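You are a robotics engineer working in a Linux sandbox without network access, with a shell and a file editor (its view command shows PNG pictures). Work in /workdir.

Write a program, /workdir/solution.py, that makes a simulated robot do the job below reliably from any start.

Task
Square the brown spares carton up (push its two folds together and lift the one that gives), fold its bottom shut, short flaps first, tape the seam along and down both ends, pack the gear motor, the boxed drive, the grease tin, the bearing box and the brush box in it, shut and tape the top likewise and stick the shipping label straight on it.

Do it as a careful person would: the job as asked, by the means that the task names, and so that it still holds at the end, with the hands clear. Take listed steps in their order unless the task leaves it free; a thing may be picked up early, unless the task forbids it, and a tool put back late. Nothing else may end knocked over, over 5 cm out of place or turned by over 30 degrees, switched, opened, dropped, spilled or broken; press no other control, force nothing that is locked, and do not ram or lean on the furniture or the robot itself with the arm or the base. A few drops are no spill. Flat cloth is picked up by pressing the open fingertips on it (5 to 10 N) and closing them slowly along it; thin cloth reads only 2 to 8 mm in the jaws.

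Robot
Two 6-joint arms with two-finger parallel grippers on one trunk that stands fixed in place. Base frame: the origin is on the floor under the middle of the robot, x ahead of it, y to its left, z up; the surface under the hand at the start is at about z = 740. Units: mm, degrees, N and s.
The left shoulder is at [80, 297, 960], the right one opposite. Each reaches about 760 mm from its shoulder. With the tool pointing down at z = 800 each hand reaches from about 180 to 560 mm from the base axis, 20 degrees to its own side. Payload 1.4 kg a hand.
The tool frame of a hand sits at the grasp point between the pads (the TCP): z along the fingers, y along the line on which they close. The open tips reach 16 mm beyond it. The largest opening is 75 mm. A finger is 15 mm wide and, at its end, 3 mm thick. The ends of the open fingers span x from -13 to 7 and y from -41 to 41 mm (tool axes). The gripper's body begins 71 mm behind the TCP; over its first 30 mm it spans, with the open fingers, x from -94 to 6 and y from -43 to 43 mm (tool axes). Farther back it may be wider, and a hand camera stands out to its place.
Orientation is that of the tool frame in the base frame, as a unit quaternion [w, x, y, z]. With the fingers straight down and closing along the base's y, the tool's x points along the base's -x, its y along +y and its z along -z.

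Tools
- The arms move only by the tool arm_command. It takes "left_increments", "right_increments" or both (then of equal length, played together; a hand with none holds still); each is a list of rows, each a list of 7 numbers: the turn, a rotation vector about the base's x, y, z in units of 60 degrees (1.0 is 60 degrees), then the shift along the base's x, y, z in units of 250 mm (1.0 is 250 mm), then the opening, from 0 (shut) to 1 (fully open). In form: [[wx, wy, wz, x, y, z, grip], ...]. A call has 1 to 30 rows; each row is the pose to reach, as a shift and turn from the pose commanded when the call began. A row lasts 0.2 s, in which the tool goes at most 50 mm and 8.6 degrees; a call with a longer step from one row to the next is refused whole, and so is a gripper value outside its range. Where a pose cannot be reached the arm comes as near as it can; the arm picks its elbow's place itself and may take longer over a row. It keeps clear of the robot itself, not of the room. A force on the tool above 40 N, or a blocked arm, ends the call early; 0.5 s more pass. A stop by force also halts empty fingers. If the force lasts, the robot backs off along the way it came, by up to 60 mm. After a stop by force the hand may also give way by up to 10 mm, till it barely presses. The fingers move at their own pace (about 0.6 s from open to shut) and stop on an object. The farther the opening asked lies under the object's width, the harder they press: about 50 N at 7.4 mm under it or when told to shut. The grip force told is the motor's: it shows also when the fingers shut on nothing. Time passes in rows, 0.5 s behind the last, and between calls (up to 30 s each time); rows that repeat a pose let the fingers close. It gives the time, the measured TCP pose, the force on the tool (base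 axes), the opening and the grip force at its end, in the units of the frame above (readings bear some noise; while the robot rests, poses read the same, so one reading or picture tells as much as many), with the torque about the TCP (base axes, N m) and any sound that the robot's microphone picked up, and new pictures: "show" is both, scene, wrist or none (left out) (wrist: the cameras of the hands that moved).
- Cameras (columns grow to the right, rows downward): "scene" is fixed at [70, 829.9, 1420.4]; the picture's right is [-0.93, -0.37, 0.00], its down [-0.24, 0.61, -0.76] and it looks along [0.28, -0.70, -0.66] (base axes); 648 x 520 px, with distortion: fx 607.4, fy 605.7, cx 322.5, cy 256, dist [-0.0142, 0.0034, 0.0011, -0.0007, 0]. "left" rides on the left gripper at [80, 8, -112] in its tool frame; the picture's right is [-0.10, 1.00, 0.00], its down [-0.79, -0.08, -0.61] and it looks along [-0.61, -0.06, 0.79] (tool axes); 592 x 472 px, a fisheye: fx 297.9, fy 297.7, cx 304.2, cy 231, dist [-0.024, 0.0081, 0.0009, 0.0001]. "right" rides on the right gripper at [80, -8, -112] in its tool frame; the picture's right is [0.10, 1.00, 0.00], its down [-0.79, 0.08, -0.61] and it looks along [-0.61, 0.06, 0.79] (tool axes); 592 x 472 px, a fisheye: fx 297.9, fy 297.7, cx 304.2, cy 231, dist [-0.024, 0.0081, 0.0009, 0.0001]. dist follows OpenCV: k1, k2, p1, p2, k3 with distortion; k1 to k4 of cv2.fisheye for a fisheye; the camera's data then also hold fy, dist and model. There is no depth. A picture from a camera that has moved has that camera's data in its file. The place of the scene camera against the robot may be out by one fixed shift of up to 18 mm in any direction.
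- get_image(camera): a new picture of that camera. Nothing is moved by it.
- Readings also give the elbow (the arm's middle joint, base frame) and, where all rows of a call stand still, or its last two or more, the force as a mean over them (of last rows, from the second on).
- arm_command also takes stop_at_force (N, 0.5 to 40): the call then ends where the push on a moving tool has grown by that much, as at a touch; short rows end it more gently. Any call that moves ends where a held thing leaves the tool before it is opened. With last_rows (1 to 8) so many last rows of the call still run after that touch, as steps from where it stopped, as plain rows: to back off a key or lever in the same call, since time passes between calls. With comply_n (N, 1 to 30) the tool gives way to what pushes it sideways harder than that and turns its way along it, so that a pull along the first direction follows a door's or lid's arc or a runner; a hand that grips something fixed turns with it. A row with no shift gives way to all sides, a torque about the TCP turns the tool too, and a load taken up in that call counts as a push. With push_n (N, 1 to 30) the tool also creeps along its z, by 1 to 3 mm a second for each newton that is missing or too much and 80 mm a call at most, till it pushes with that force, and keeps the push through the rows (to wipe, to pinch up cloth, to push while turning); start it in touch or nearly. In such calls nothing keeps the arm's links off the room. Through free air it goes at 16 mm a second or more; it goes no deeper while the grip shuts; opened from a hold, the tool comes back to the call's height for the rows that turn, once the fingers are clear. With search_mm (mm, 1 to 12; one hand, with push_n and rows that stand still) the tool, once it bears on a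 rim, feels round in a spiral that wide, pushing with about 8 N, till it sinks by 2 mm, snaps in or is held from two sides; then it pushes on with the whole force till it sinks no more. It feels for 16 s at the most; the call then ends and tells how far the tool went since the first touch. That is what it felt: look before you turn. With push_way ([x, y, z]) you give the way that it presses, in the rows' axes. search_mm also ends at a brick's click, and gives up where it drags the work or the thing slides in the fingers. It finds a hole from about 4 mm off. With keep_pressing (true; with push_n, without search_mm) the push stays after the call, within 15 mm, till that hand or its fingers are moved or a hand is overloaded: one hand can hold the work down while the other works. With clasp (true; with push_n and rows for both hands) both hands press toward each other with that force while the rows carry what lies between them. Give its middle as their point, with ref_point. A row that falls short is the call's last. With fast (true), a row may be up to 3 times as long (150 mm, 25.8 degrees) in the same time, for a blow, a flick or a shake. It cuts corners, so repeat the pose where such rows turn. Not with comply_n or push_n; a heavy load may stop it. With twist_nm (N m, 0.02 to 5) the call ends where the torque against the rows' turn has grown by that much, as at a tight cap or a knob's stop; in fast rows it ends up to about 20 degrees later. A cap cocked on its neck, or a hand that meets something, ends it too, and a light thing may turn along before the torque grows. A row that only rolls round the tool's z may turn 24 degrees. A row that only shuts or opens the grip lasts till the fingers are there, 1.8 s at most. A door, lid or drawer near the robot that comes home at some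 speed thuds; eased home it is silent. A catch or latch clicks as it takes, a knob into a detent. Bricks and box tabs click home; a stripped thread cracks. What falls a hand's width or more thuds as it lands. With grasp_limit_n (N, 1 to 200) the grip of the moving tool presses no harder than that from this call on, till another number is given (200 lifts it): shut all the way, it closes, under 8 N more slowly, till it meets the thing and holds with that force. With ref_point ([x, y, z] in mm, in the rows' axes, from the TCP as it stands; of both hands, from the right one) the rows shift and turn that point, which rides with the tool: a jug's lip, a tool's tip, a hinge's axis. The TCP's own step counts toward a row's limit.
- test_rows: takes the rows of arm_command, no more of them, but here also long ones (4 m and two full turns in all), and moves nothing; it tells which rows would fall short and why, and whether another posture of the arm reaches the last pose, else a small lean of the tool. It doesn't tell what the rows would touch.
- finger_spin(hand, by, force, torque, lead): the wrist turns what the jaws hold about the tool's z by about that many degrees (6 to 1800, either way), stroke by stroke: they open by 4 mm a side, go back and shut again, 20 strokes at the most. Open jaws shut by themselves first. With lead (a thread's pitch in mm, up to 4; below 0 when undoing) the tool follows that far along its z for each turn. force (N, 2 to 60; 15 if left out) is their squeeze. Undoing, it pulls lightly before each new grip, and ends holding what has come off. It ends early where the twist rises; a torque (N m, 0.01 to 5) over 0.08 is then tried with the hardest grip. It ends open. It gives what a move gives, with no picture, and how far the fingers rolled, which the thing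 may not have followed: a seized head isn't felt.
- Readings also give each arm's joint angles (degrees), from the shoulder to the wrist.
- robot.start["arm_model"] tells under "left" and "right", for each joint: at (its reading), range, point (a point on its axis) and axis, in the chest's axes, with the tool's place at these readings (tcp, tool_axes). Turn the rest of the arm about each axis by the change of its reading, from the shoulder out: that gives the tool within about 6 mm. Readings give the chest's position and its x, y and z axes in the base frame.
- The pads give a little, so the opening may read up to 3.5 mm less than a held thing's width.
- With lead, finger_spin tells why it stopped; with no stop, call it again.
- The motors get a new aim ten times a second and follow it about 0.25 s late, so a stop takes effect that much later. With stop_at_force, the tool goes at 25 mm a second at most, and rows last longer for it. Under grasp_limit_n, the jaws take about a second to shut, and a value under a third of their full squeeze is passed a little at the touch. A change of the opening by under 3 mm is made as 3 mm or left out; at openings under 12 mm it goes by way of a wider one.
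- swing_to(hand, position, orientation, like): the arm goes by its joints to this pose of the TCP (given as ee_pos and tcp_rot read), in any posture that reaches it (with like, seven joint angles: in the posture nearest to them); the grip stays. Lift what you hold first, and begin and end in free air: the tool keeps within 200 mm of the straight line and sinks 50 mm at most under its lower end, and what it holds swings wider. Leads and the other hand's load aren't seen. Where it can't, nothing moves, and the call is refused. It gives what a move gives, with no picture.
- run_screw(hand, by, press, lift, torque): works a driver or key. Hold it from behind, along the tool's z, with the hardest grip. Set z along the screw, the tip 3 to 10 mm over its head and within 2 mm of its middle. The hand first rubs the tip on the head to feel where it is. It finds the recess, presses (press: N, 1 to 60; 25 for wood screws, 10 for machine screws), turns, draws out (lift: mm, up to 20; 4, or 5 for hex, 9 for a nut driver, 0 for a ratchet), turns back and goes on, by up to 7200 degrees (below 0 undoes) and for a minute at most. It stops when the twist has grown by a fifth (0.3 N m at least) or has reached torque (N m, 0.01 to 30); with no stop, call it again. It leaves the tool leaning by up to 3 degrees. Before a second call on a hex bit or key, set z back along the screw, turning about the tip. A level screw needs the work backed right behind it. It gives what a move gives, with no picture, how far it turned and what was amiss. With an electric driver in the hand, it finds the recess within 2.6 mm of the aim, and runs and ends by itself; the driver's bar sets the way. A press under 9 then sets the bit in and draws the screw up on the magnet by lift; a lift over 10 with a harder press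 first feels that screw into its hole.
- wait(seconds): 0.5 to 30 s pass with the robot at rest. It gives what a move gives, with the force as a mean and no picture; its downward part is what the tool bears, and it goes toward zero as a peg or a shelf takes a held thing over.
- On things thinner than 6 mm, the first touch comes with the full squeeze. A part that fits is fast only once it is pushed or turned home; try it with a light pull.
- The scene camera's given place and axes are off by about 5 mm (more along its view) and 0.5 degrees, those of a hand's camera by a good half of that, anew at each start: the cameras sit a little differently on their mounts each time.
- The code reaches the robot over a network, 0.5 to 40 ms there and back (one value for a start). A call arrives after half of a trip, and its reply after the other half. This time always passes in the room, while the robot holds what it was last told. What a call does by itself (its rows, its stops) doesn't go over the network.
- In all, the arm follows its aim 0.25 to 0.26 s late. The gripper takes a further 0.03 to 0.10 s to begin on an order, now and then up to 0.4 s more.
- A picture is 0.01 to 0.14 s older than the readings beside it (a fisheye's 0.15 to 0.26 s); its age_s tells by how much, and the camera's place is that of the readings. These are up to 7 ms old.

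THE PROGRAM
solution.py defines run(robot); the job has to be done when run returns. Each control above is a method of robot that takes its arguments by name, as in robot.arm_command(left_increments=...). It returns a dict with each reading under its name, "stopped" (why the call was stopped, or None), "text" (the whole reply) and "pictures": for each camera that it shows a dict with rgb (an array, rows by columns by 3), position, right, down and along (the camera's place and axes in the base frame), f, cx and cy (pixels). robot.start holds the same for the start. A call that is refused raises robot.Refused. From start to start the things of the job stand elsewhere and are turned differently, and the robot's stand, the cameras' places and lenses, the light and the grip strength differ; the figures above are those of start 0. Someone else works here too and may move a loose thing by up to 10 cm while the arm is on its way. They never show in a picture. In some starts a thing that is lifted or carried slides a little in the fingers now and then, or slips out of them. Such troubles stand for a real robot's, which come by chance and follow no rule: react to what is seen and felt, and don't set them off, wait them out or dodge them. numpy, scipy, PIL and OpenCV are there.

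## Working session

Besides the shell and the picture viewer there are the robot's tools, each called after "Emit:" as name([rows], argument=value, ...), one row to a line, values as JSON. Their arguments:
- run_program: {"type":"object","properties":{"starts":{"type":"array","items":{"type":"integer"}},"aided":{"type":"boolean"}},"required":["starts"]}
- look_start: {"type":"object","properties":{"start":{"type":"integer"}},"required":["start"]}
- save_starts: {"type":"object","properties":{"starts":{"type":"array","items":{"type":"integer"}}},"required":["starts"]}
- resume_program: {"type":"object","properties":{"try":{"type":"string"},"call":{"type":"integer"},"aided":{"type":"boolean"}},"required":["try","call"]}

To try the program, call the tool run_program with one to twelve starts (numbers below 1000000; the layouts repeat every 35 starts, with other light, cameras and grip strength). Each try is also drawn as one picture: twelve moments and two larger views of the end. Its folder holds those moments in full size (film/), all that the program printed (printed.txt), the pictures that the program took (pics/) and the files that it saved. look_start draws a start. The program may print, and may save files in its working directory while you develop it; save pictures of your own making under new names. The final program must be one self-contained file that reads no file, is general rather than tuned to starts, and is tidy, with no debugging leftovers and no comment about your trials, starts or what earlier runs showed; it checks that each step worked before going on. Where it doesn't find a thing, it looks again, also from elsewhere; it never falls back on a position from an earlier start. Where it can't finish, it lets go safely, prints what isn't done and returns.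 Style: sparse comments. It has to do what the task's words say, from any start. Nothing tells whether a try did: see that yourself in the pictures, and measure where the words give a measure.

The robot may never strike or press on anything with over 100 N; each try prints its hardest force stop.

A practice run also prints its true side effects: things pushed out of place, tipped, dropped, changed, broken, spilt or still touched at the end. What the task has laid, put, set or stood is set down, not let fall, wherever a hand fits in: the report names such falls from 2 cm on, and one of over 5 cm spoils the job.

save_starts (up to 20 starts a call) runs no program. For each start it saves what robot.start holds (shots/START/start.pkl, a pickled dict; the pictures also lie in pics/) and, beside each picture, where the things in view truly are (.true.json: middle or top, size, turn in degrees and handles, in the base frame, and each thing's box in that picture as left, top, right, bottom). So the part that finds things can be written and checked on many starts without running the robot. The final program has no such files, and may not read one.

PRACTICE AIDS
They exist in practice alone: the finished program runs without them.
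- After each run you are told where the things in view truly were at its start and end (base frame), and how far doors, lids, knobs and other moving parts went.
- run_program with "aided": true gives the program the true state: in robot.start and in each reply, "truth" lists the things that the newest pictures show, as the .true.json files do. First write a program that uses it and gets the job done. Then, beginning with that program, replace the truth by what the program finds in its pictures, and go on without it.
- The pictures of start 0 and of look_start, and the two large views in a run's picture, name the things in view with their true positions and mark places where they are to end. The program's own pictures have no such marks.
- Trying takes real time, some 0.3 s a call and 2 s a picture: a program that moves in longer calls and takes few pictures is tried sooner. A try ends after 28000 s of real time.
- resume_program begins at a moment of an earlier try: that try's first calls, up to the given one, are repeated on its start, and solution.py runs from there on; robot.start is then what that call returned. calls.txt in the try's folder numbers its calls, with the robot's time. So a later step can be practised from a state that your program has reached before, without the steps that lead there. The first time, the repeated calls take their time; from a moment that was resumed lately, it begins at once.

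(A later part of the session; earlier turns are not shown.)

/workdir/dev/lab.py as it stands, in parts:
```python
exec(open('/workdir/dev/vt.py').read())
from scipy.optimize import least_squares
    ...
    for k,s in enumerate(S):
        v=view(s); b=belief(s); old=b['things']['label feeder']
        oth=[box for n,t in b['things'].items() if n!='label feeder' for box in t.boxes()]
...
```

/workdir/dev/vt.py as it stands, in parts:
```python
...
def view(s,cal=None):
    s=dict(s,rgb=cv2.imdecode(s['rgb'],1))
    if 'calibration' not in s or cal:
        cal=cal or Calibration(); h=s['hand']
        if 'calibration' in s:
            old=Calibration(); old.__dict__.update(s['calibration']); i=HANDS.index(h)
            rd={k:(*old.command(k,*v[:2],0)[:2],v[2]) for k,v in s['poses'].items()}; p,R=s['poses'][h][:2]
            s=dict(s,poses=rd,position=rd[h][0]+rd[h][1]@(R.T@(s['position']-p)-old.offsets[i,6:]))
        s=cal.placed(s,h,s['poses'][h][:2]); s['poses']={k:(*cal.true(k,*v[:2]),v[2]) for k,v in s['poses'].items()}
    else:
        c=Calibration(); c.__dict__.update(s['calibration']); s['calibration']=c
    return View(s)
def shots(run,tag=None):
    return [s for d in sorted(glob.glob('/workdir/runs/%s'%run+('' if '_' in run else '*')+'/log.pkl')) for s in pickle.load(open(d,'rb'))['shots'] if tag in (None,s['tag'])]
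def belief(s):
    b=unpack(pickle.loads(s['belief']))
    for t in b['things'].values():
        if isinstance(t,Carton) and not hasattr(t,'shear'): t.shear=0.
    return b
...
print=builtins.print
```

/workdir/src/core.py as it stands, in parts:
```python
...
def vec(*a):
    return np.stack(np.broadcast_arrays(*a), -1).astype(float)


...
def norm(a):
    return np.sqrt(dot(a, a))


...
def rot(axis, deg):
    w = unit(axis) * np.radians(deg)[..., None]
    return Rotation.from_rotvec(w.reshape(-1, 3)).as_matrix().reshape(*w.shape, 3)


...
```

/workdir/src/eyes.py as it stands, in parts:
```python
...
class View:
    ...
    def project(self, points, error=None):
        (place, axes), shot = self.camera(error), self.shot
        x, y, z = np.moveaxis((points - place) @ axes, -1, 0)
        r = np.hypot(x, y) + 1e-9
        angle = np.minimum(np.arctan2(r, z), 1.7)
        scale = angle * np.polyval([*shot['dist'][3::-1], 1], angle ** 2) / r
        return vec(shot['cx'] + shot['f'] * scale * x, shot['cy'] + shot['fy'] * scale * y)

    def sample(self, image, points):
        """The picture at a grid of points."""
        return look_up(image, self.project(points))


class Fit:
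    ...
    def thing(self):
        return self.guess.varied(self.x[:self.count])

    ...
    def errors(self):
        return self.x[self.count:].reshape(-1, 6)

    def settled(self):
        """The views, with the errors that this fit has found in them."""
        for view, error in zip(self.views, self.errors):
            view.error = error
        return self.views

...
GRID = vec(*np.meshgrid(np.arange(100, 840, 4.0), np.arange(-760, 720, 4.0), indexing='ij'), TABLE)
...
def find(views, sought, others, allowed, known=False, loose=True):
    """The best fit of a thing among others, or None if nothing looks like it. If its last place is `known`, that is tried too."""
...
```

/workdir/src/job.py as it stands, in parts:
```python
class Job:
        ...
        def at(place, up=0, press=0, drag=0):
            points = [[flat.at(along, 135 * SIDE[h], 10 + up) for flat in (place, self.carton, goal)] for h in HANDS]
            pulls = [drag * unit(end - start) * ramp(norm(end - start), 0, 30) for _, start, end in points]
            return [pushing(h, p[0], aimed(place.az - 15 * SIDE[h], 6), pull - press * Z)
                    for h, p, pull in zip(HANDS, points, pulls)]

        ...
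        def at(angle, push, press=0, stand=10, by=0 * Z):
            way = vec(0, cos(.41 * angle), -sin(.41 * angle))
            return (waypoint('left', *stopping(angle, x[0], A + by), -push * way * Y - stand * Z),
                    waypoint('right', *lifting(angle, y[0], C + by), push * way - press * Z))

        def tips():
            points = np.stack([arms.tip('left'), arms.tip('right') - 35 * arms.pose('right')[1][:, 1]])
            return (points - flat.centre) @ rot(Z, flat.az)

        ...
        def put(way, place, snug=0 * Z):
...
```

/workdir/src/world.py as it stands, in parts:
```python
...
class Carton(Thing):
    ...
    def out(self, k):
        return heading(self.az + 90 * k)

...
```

View /tmp/m.png

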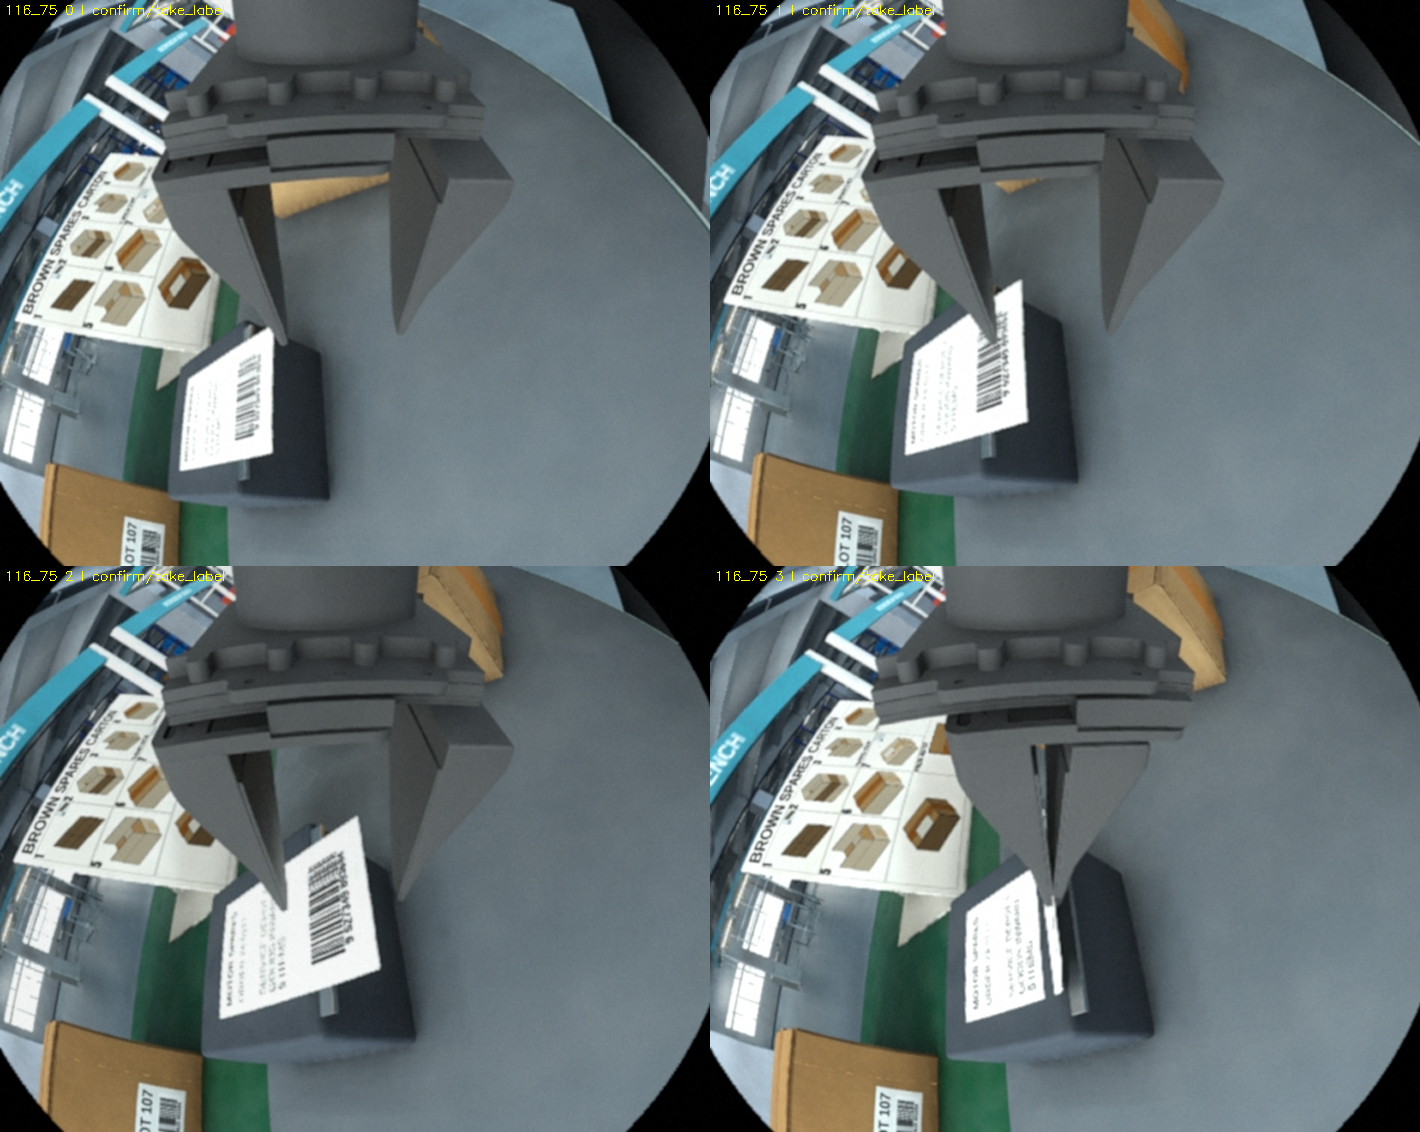

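```bash
cd /workdir; cat > dev/lab2.py <<'E'
exec(open('/workdir/dev/vt.py').read())
NOTE=lambda *a:0
ims=[]
for r in ('115_start78','116_start75'):
    S=shots(r)[:4]
    for k in (2,3):
        s=S[k]; v=view(s); b=belief(s); old=b['things']['label feeder']; p,R,o=s['poses']['left']
        if k==2:
            fit=find([v],old.put(old.centre,old.az),[],norm(GRID-old.centre)<130,True); e=fit.errors[0]; Q=rot(e[:3],norm(e[:3]))
            for u in (-83,-59):
                P=v.shot['pivot']+Q.T@(fit.thing.at(u,0,75)-e[3:]-v.shot['pivot']); print(r,u,(P-p)@R,o,(v.shot['position']-p)@R)
        K=4; im=cv2.resize(s['rgb'] is None or v.shot['rgb'][...,::-1].copy(),None,fx=K,fy=K,interpolation=cv2.INTER_CUBIC)
        for x in (-13,-6,0,7):
            for y in (-1,1):
                q=v.project(p+R@vec(x,y*o/2,16)); cv2.circle(im,tuple(np.int32((q+.5)*K)),3,(0,0,255) if x else (0,255,0),-1)
        ims.append(im[90*K:270*K,205*K:395*K][::-1,::-1])
cv2.imwrite('/tmp/m.png',np.vstack([np.hstack(ims[:2]),np.hstack(ims[2:])]))
E
python3 dev/lab2.py
```

```text
115_start78 -83 [ -0.6 -12.2   7.4] 44.5 [  79.8    8.6 -110.4]
115_start78 -59 [-0.5  3.9 25.2] 44.5 [  79.8    8.6 -110.4]
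116_start75 -83 [  0.6 -10.1   8.6] 45.4 [  79.8    7.2 -113.2]
116_start75 -59 [ 0.6  7.7 24.7] 45.4 [  79.8    7.2 -113.2]
```

View /tmp/m.png

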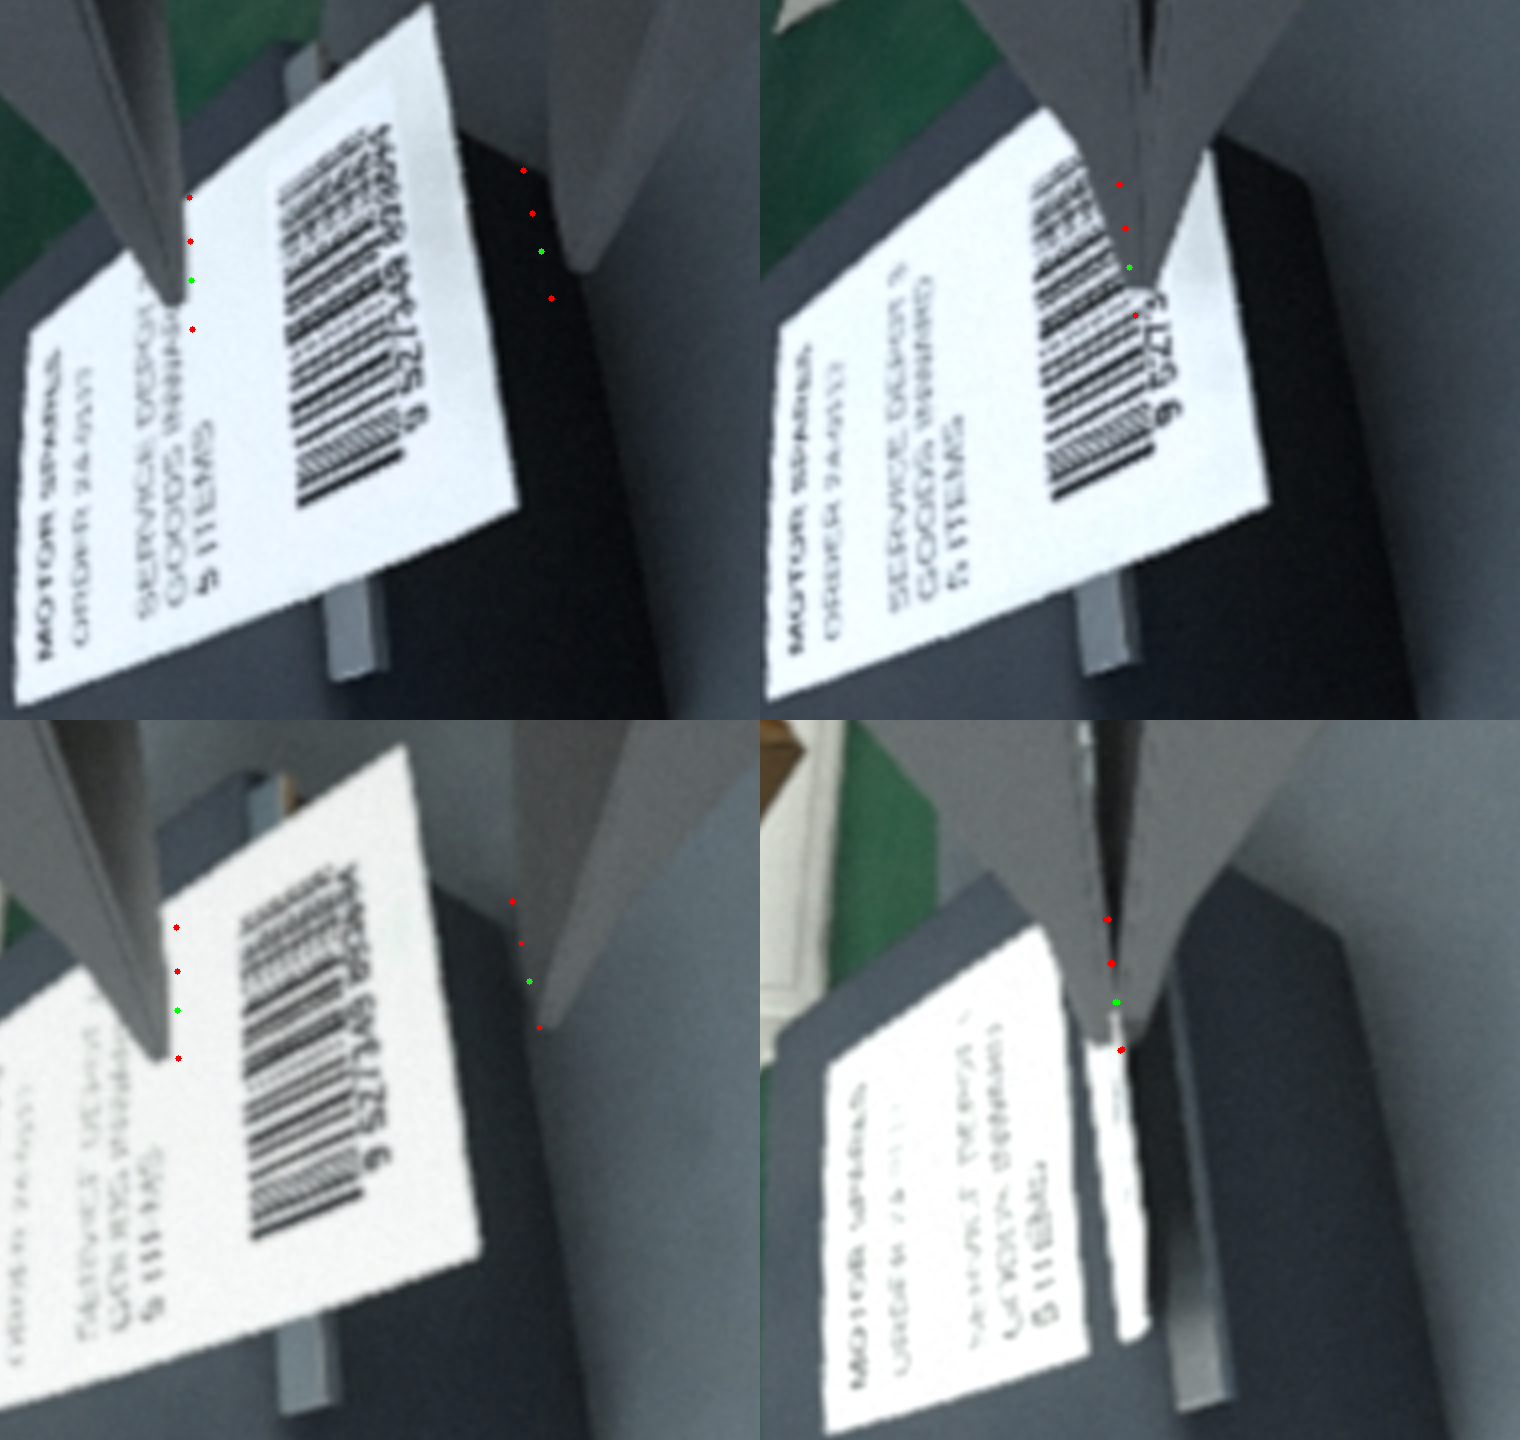

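```bash
cd /workdir; cat > dev/lab3.py <<'E'
exec(open('/workdir/dev/vt.py').read())
NOTE=lambda *a:0
ims=[]
for r,k in (('115_start78',2),('116_start75',2)):
    s=shots(r)[k]; v=view(s); b=belief(s); old=b['things']['label feeder']
    fit=find([v],old.put(old.centre,old.az),[],norm(GRID-old.centre)<130,True); fit.settled(); t=fit.thing
    u,w=np.meshgrid(np.arange(-100,70,.25),np.arange(-80,80,.25)); im=np.uint8(np.clip(v.sample(v.shot['rgb'][...,::-1].copy(),t.at(u,w,75))*1.5,0,255)).copy()
    for x in range(-90,70,10): cv2.line(im,((x+100)*4,0),((x+100)*4,25),(0,255,255),1); cv2.putText(im,str(x),((x+100)*4-12,40),0,.4,(0,255,255))
    ims.append(im)
    print([x for x in s['truth'] if 'label' in x['name']])
cv2.imwrite('/tmp/m.png',np.hstack(ims))
E
python3 dev/lab3.py
```

```text
[{'name': 'shipping label', 'centre': [675.0, 303.0, 815.0], 'size': [76.0, 114.0, 0.0], 'yaw': -69.0, 'tilt': 0, 'foot_top_z': [814.0, 816.0]}, {'name': 'label feeder', 'centre': [699.0, 312.0, 777.0], 'size': [120.0, 118.0, 75.0], 'yaw': -69.0, 'tilt': 0, 'foot_top_z': [740.0, 815.0]}]
[{'name': 'shipping label', 'centre': [505.0, 295.0, 815.0], 'size': [76.0, 114.0, 0.0], 'yaw': -90.0, 'tilt': 0, 'foot_top_z': [814.0, 816.0]}, {'name': 'label feeder', 'centre': [531.0, 295.0, 777.0], 'size': [120.0, 118.0, 75.0], 'yaw': -90.0, 'tilt': 0, 'foot_top_z': [740.0, 815.0]}]
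```

View /tmp/m.png

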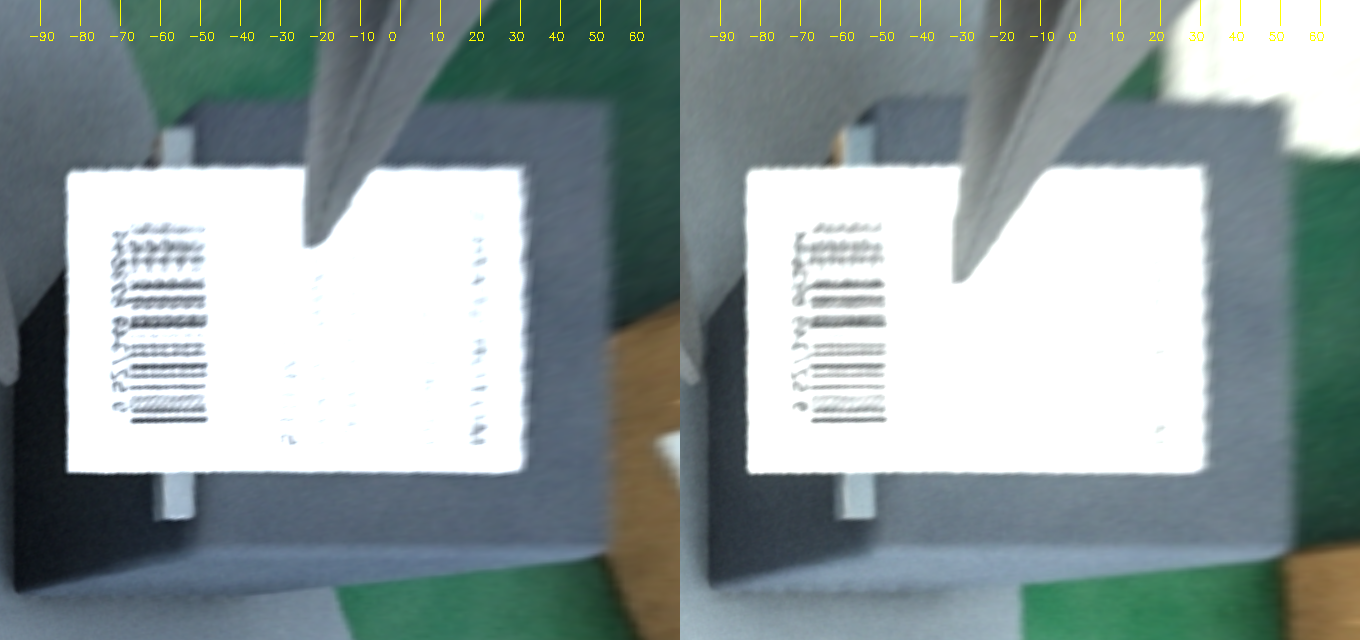

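```bash
cd /workdir; cat > dev/lab4.py <<'E'
exec(open('/workdir/dev/vt.py').read())
from scipy.optimize import least_squares
ims=[];ims2=[];out=[]
for r in [d.split('/')[-1] for r in ('111','112','114') for d in sorted(glob.glob('/workdir/runs/%s*'%r))]:
    A=shots(r); S=[s for s in A if s['tag'].startswith('roller_miss')]
    s=S[-1]; v=view(s); p,R,o=s['poses']['left']; K=4; tips=[]
    card=cv2.resize(v.tones[...,1],None,fx=K,fy=K,interpolation=cv2.INTER_CUBIC)
    im=cv2.resize(v.shot['rgb'][...,::-1].copy(),None,fx=K,fy=K,interpolation=cv2.INTER_CUBIC)
    P=p+vec(7,vec(-1,1)*(o/2+1),16)@R.T
    for q in (v.project(P)+.5)*K:
        x,y=np.int32(q); w=card[y-60:y+90,x-70:x+70]; m=np.uint8(w<.55*np.median(w[:15]))
        n,lab=cv2.connectedComponents(m); k=np.bincount(lab[-1][lab[-1]>0],minlength=2).argmax(); ys,xs=np.nonzero(lab==k); top=ys.min()
        t=vec(xs[ys<top+8].mean()+x-70,top+y-60); tips.append(t/K-.5); cv2.circle(im,tuple(np.int32(t)),6,(0,255,0),-1); cv2.circle(im,(x,y),6,(0,0,255),-1)
    e=least_squares(lambda e:(v.project(P-R@e)-tips).ravel(),np.zeros(3)); off=vec(*s['calibration']['offsets'][0,6:])
    print(r[4:],'camera off belief',e.x,'off nominal',e.x+off,'%.1f'%e.cost); out.append(e.x)
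    ims.append(cv2.resize(im[150*K:250*K,190*K:410*K],None,fx=.35,fy=.35,interpolation=cv2.INTER_AREA))
    for s in [s for s in A if s['tag'].startswith('stick_label')][:1]: ims2.append(cv2.resize(view(s).shot['rgb'][20:260,170:430,::-1],None,fx=1,fy=1))
print(np.mean(out,0),np.std(out,0))
for I,f,c in ((ims,'m',5),(ims2,'n',6)):
    while len(I)%c: I.append(0*I[0])
    cv2.imwrite('/tmp/%s.png'%f,np.vstack([np.hstack(I[i:i+c]) for i in range(0,len(I),c)]))
E
python3 dev/lab4.py
```

```text
start0 camera off belief [-2.2  0.7  7.8] off nominal [-0.8 -1.7  8.3] 0.2
start1 camera off belief [-1.4  0.3  6.5] off nominal [-0.6  1.7  7.3] 0.0
start10 camera off belief [ 0.8 -1.8  2.9] off nominal [ 0.1 -1.8  1.6] 0.2
start11 camera off belief [-1.2  1.8  7.3] off nominal [-2.6  6.2  6.2] 0.3
start12 camera off belief [ 1.1 -1.4  4.5] off nominal [ 1.1 -2.3  4.3] 0.1
start2 camera off belief [2.3 0.7 1.9] off nominal [2.4 3.7 0.8] 0.2
start3 camera off belief [ 0.5 -1.8  3.4] off nominal [-1.  -2.3  1.9] 0.3
start5 camera off belief [2.3 0.6 5.9] off nominal [3.5 2.2 5. ] 0.2
start6 camera off belief [-1.6  0.4  6.5] off nominal [-2.4  0.2  5.2] 0.1
start7 camera off belief [-1.4 -0.4  8.5] off nominal [-1.   0.2  8.4] 0.3
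start8 camera off belief [ 4.1 -0.2  1.9] off nominal [ 5.8 -0.7  1.4] 0.0
start9 camera off belief [ 1.4 -0.4  4.2] off nominal [1.  1.2 3.1] 0.1
start48 camera off belief [-0.1 -0.9  4.7] off nominal [0.6 0.2 2.9] 0.5
start49 camera off belief [ 0.  -0.1  4.2] off nominal [ 0.7 -0.1  5. ] 0.0
start50 camera off belief [2.6 1.3 0.5] off nominal [ 3.1  2.8 -0.8] 0.6
start51 camera off belief [-0.4  0.4  6.9] off nominal [ 0.7 -0.1  7.6] 0.0
start52 camera off belief [-0.5  1.1  3.7] off nominal [-1.   2.6  2.7] 0.1
start54 camera off belief [ 2.  -0.4  2.8] off nominal [1.  1.3 0.5] 0.1
start55 camera off belief [-0.3 -0.7  4. ] off nominal [-0.7 -0.2  3.1] 0.0
start56 camera off belief [-0.9 -0.1  4.2] off nominal [-3.4  0.3  2.2] 0.1
start58 camera off belief [-0.9 -1.4  4.3] off nominal [-2.8 -3.3  3.1] 0.1
start61 camera off belief [0.1 0.4 5.7] off nominal [0.7 2.2 6. ] 0.1
start62 camera off belief [0.2 1.3 4.9] off nominal [-0.2 -0.8  3.6] 0.5
start64 camera off belief [2.7 2.5 2.7] off nominal [3.6 5.8 2.3] 0.1
start75 camera off belief [-0.8 -1.1  4.3] off nominal [-1.5 -1.9  2.5] 0.0
start78 camera off belief [-2.8  0.4 11.5] off nominal [-2.9  1.5 12.5] 0.0
[0.2 0.  4.8] [1.7 1.1 2.3]
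```

View /tmp/m.png

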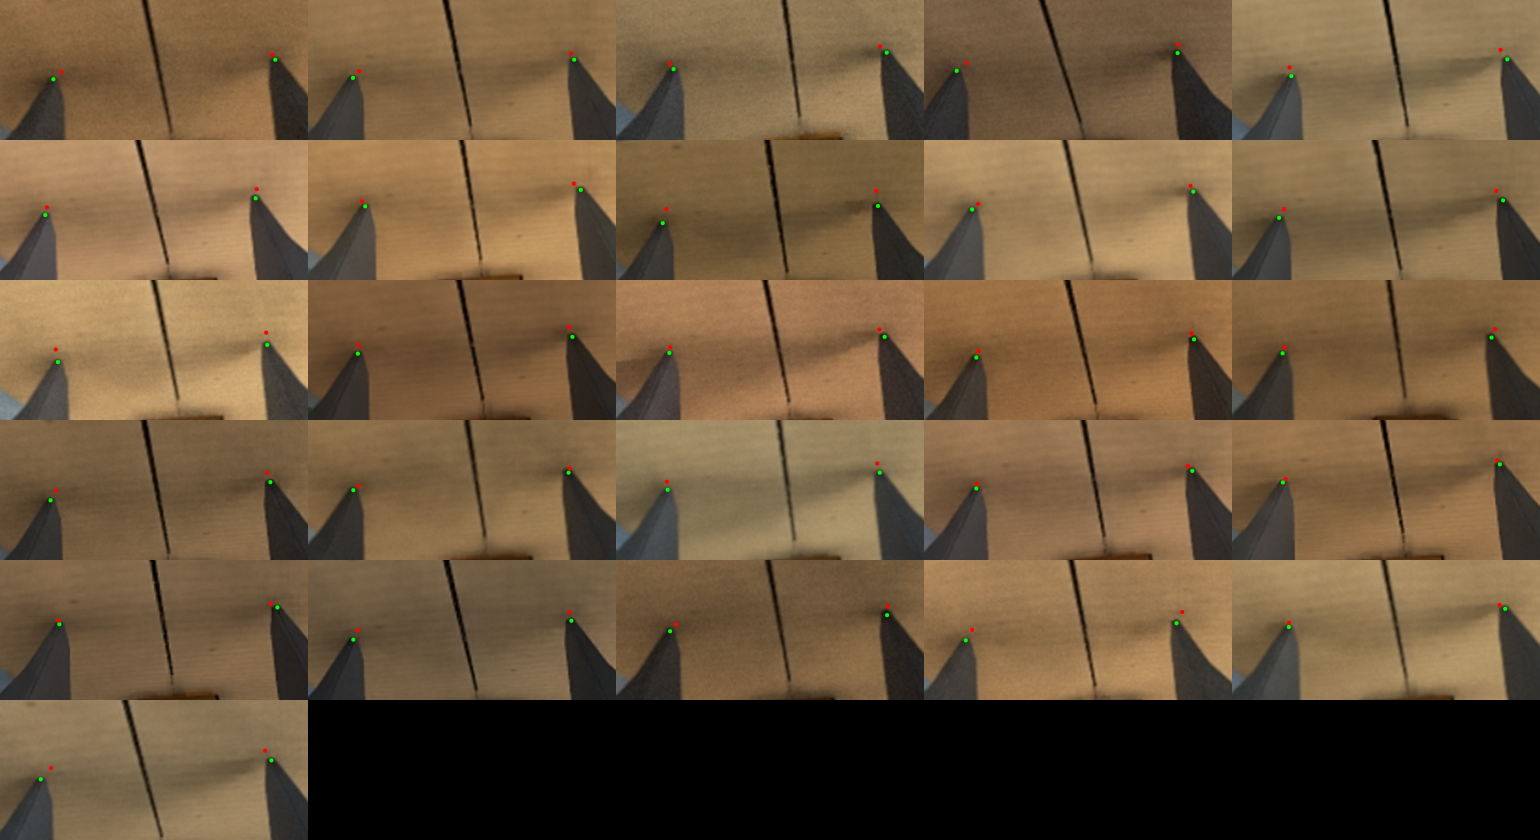

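View /tmp/n.png

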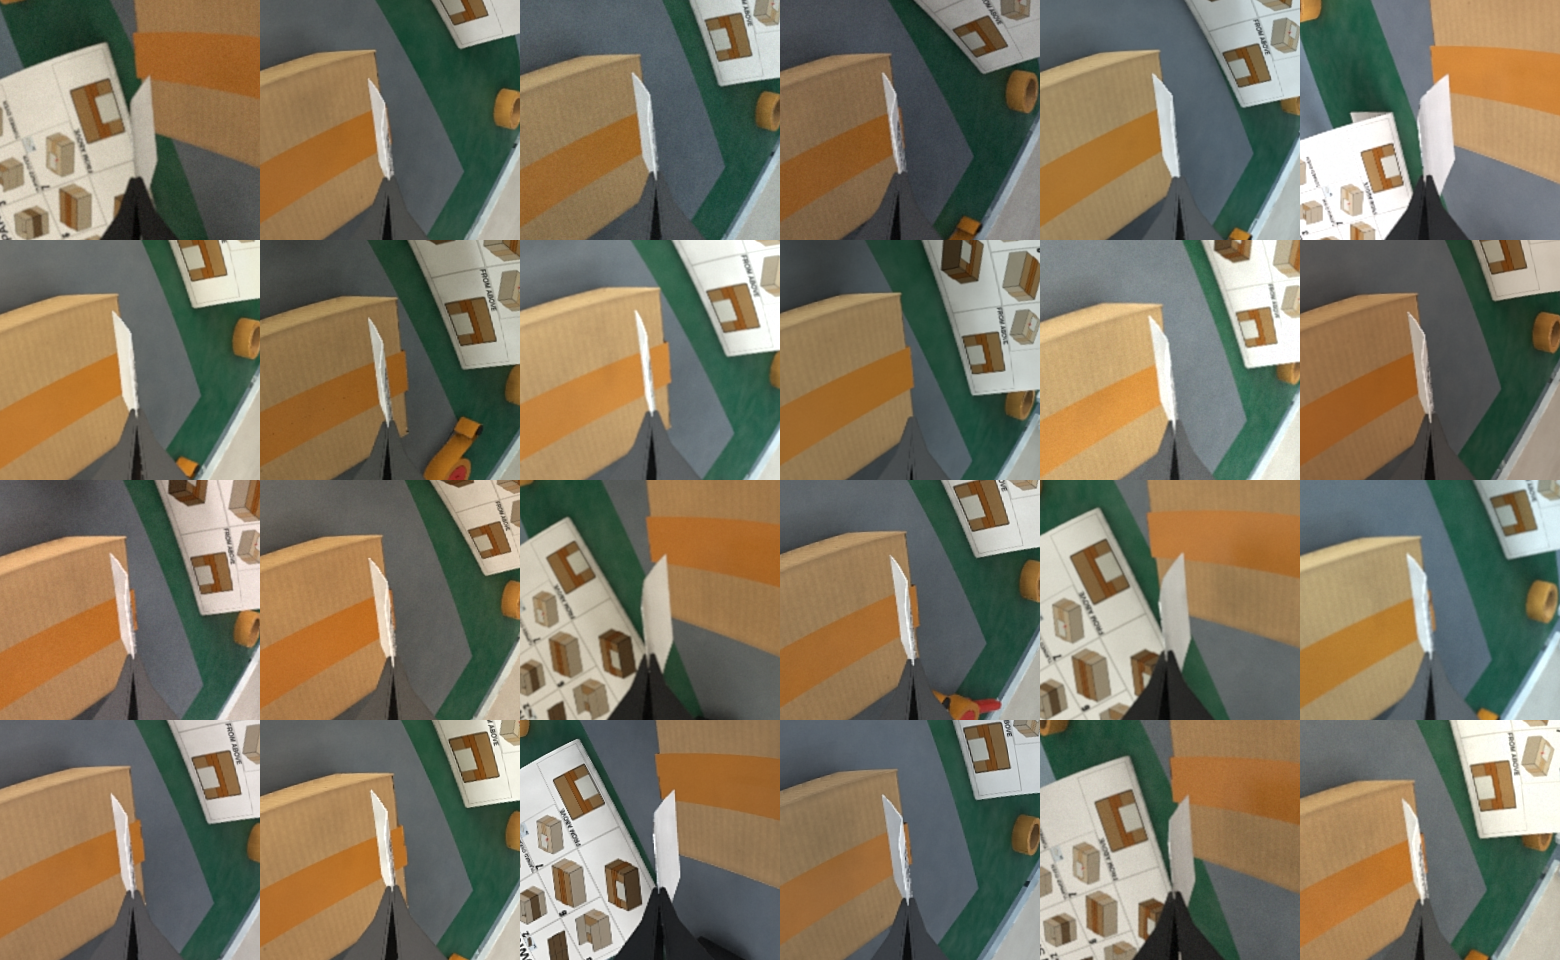

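```bash
cd /workdir/src; wc -l *.py; grep -n "def take_label" -B5 -A140 job.py
```

```text
   246 arms.py
   230 core.py
   160 dev.py
   355 eyes.py
     7 final.py
  1073 job.py
    11 mk.py
    21 mkfinal.py
   166 world.py
  2269 total
638-        self.take_gun(grip, cant)
639-        self.put_gun(self.gun_home)
640-
641-    # Labelling
642-
643:    def take_label(self):
644-        """Pinches the end that sticks out of the feeder, with one finger above and one below, and draws the label off."""
645-        arms, c, feeder = self.arms, self.carton, self.things['label feeder']
646-
647-        def poses(x):
648-            points = np.stack([feeder.at(-69, 0, 75), feeder.at(-190, 0, 125),
649-                               c.at(-37, LABEL_ASIDE, 120), c.at(-90, LABEL_ASIDE, 190)])
650-            return tipped(points, aimed(vec(feeder.az, feeder.az, c.az, c.az), x[:, :1], 90 * np.sign(x[:, 1:])))[:2]
651-
652-        lean, side = self.best('left', poses, (42, -1), (52, 1), 45, ['label feeder', 'carton'],
653-                               lambda x: .2 * np.abs(x[:, 0] - 48) - x[:, 1])[0]
654-        grip_axes = aimed(0, lean, 90 * np.sign(side))
655-
656-        def at(along, up, grip):
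657-            feeder = self.things['label feeder']
658-            return tipped(feeder.at(along, 0, 75 + up), rot(Z, feeder.az) @ grip_axes, grip)
659-
660-        self.rest('right')
661-        self.travel(left=at(-135, 10, .6))
662-        for along in (-98, -69):
663-            self.confirm('label feeder', 'left', 25)
664-            arms.move({'left': [at(along, 2, .6)]}, speed=40)
665-        arms.track({'left': at(-69, 2, .6)}, within=2, tries=1, most=3)
666-        self.watch('open', 'left')
667-        self.watch('open')
668-        arms.move({'left': [at(-67, 10, 0)]}, hold=3, grasp_limit_n=200)
669-        self.watch('shut', 'left')
670-        self.watch('shut')
671-        arms.move({'left': [at(-90, 16, 0), at(-130, 22, 0), at(-190, 50, 0), at(-190, 130, 0)]}, speed=60)
672-        return grip_axes
673-
674-    def stick_label(self):
675-        """Sets the hanging label's far end on the carton, and lowers the rest about that end."""
676-        arms, grip_axes = self.arms, self.take_label()
677-
678-        def at(slope, grip=0, back=0, up=0):
679-            c = self.carton
680-            point = c.lid(36 - 76 * cos(slope) - back, LABEL_ASIDE, 16 + 76 * sin(slope) + up)
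681-            return tipped(point, rot(Z, c.az) @ grip_axes, grip)
682-
683-        self.travel(left=at(56, up=45), loads={'left': np.array([(x, 0, z, 22) for x in (-20, 20) for z in (40, 90)])})
684-        self.update_carton(self.views('left'))
685-        arms.move({'left': [at(56, up=15)]}, speed=50)
686-        arms.track({'left': at(56, up=12)}, within=1.5, tries=2, most=3)
687-        arms.move({'left': [at(slope) for slope in (56, 45, 30, 15, 0)]}, speed=30)
688-        arms.grip('left', .2)
689-        arms.move({'left': [at(0, .2, 15, 4), at(0, .2, 45, 20), at(0, .2, 55, 70)]}, speed=35)
690-        self.see_carton()
691-
692-    def rub_label(self):
693-        arms, c = self.arms, self.carton
694-
695-        def at(along, grip, force=0, up=0):
696-            return pushing('left', c.lid(along, LABEL_ASIDE, up), aimed(c.az - 10, 24), -force * Z, grip)
697-
698-        self.rest('right')
699-        self.travel(left=at(0, 0, up=40))
700-        for grip, stops in ((0, (0, 42)), (0, (0, -42)), (.65, (0, 42)), (.65, (0, -42))):
701-            arms.move({'left': [at(0, grip, up=15), at(0, grip), at(0, grip, 9)]}, speed=50, hold=2)
702-            arms.move({'left': [at(stops[1], grip, 9)]}, speed=25, hold=3)
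703-            arms.move({'left': [at(stops[1], grip), at(stops[1], grip, up=20)]}, speed=60)
704-        arms.shift('left', 50 * Z)
705-        self.see_carton()
706-        if not self.carton.labelled:
707-            raise Failed('the label has come off')
708-
709-    # Turning over
710-
711-    def lay_down(self):
712-        """Clasps the carton by a top corner and rolls it over its far edge, so that its open end faces the robot."""
713-        arms, c, place = self.arms, self.carton, self.work_place()
714-        u, v = c.out(0), c.out(1)
715-        start, end = c.at(-96), place + 135 * u + max(0, 140 - on_table(place, self.corner)) * X
716-        # Each stage: the share of the way, the distance short of the end, the height, and the hands' roll.
717-        share, back, height, roll = np.array([(0, 0, 162, 0), (.3, 160, 215, 8), (.7, 170, 255, 16), (1, 180, 280, 22),
718-                                              (1, 150, 266, 22), (1, 100, 258, 22), (1, 50, 241, 22), (1, 0, 216, 22)], float).T
719-        pivots = start + share[:, None] * (end - back[:, None] * u - start) + height[:, None] * Z
720-
721-        def poses(x, s):
722-            """The pad of the lower finger meets the wall with its edge, which holds and yet lets the carton swing."""
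723-            R = rot(v, x[:, :1] + roll) @ aimed(c.az - 90 * s, x[:, 1:2], -90 * s) @ rot(-Y, x[:, 2:])
724-            return pivots + s * HALF[1] * v - TIP * R[..., 2] + 37.5 * R[..., 1] * np.sign(R[..., 2:, 1]), R
725-
726-        ways = {}
727-        for h in HANDS:
728-            x = self.best(h, partial(poses, s=SIDE[h]), (-60, 30, -10), (10, 34, 15), 75, ['carton'],
729-                          lambda x: np.abs(x - (-30, 32, 4)) @ (.1, .2, .2))[0]
730-            ways[SIDE[h]] = h, *(a[0] for a in poses(x[None], SIDE[h]))
731-
732-        def at(k, gap=0, force=0, up=0):
733-            return [(*pressing(h, p[k] + gap * s * v + up * Z, R[k], (-force * s * v, pivots[k] + HALF[1] * s * v)), 1)
734-                    for s, (h, p, R) in ways.items()]
735-
736-        self.travel(**dict(zip(HANDS, at(0, 40, up=30))))
737-        arms.both([at(0, 15), at(0), at(0, 0, 8)], speed=50)
738-        self.guesses = [Lying('lying carton', end - back * u, c.az) for back in (74, 170)]
739-        arms.both([at(k, 0, 8) for k in range(1, len(pivots))], speed=65)
740-        self.watch('laid')
741-        arms.both([at(-1), at(-1, 30, up=5)], speed=60)
742-        self.things['carton'], self.guesses = self.guesses[0], [c]
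743-        self.see_carton()
744-
745-    def set_upright(self):
746-        """Takes the lying carton by a long flap and stands it on its bottom."""
747-        arms, c, place = self.arms, self.carton, self.work_place()
748-        tip, share = vec(0, 0, 10, 27, 45, 63, 80, 90, 90), vec(0, 0, .2, .45, .7, .9, 1, 1, 1)
749-        height = 118.5 * cos(tip) + 92.5 * sin(tip) + vec(0, *[16] * 7, 0)
750-        centres = c.centre + share[:, None] * (place - c.centre) + height[:, None] * Z
751-        roof = [(c.at(0, 0, 235), rot(Z, c.az), vec(92.5, 83.5, 2))]
752-        boxes, options = TRUNK + self.boxes('carton'), []
753-        for hand in HANDS:
754-            def poses(x):
755-                A = rot(Z, c.az + share * (SIDE[hand] * x[:, 2:] - c.az)) @ rot(Y, tip)
756-                p, R = centres + apply(A, vec(-76, 81.7 * SIDE[hand], x[:, 1:2])), A @ aimed(0, x[:, :1])
757-                return np.hstack([p, p[:, (0, -1)] - 50 * R[..., 2][:, (0, -1)]]), np.hstack([R, R[:, (0, -1)]])
758-
759-            def score(x):
760-                p, R = poses(x)
761-                rooms = [ease(hand, p, R, hand_balls(45), boxes).min(-1), ease(hand, p[:, 0], R[:, 0], hand_balls(45), roof),
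762-                         ease(hand, p[:, 0], R[:, 0], PALM, c.boxes())]
763-                return np.minimum(np.min(rooms, 0), 15) - np.abs(x - (75, 20, 50)) @ (.05, .02, .02)
764-
765-            x, room = search(score, (60, -40, 0), (95, 70, 90), size=120)
766-            options.append((room, hand, *(a[0] for a in poses(x[None])), SIDE[hand] * x[2]))
767-        self.note('upright', [(round(o[0]), o[1][0], o[4]) for o in options])
768-        _, hand, p, R, az = max(options, key=lambda option: option[0])
769-        self.rest(OTHER[hand])
770-        self.travel(**{hand: (p[-2], R[-2], .6)})
771-        arms.move({hand: [(p[0], R[0], .6)]}, speed=70)
772-        self.pinch(hand)
773-        self.guesses = [Lying(c.name, centres[3], c.az + .45 * (az - c.az)),
774-                        Carton(centres[4], c.az + .7 * (az - c.az), UPRIGHT), Carton(place, az, UPRIGHT)]
775-        arms.move({hand: [(a, b, 0) for a, b in zip(p[1:-3], R[1:-3])]}, speed=80, turn=28)
776-        self.watch('hanging')
777-        arms.move({hand: [(p[-3], R[-3], 0)]}, speed=30)
778-        self.release(hand, (p[-1], R[-1]), self.guesses[-1])
779-
780-    # Packing
781-
782-    def splay(self):
783-        """Bends the short flaps outward, both at once, to let a hand and its camera into the carton."""
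```

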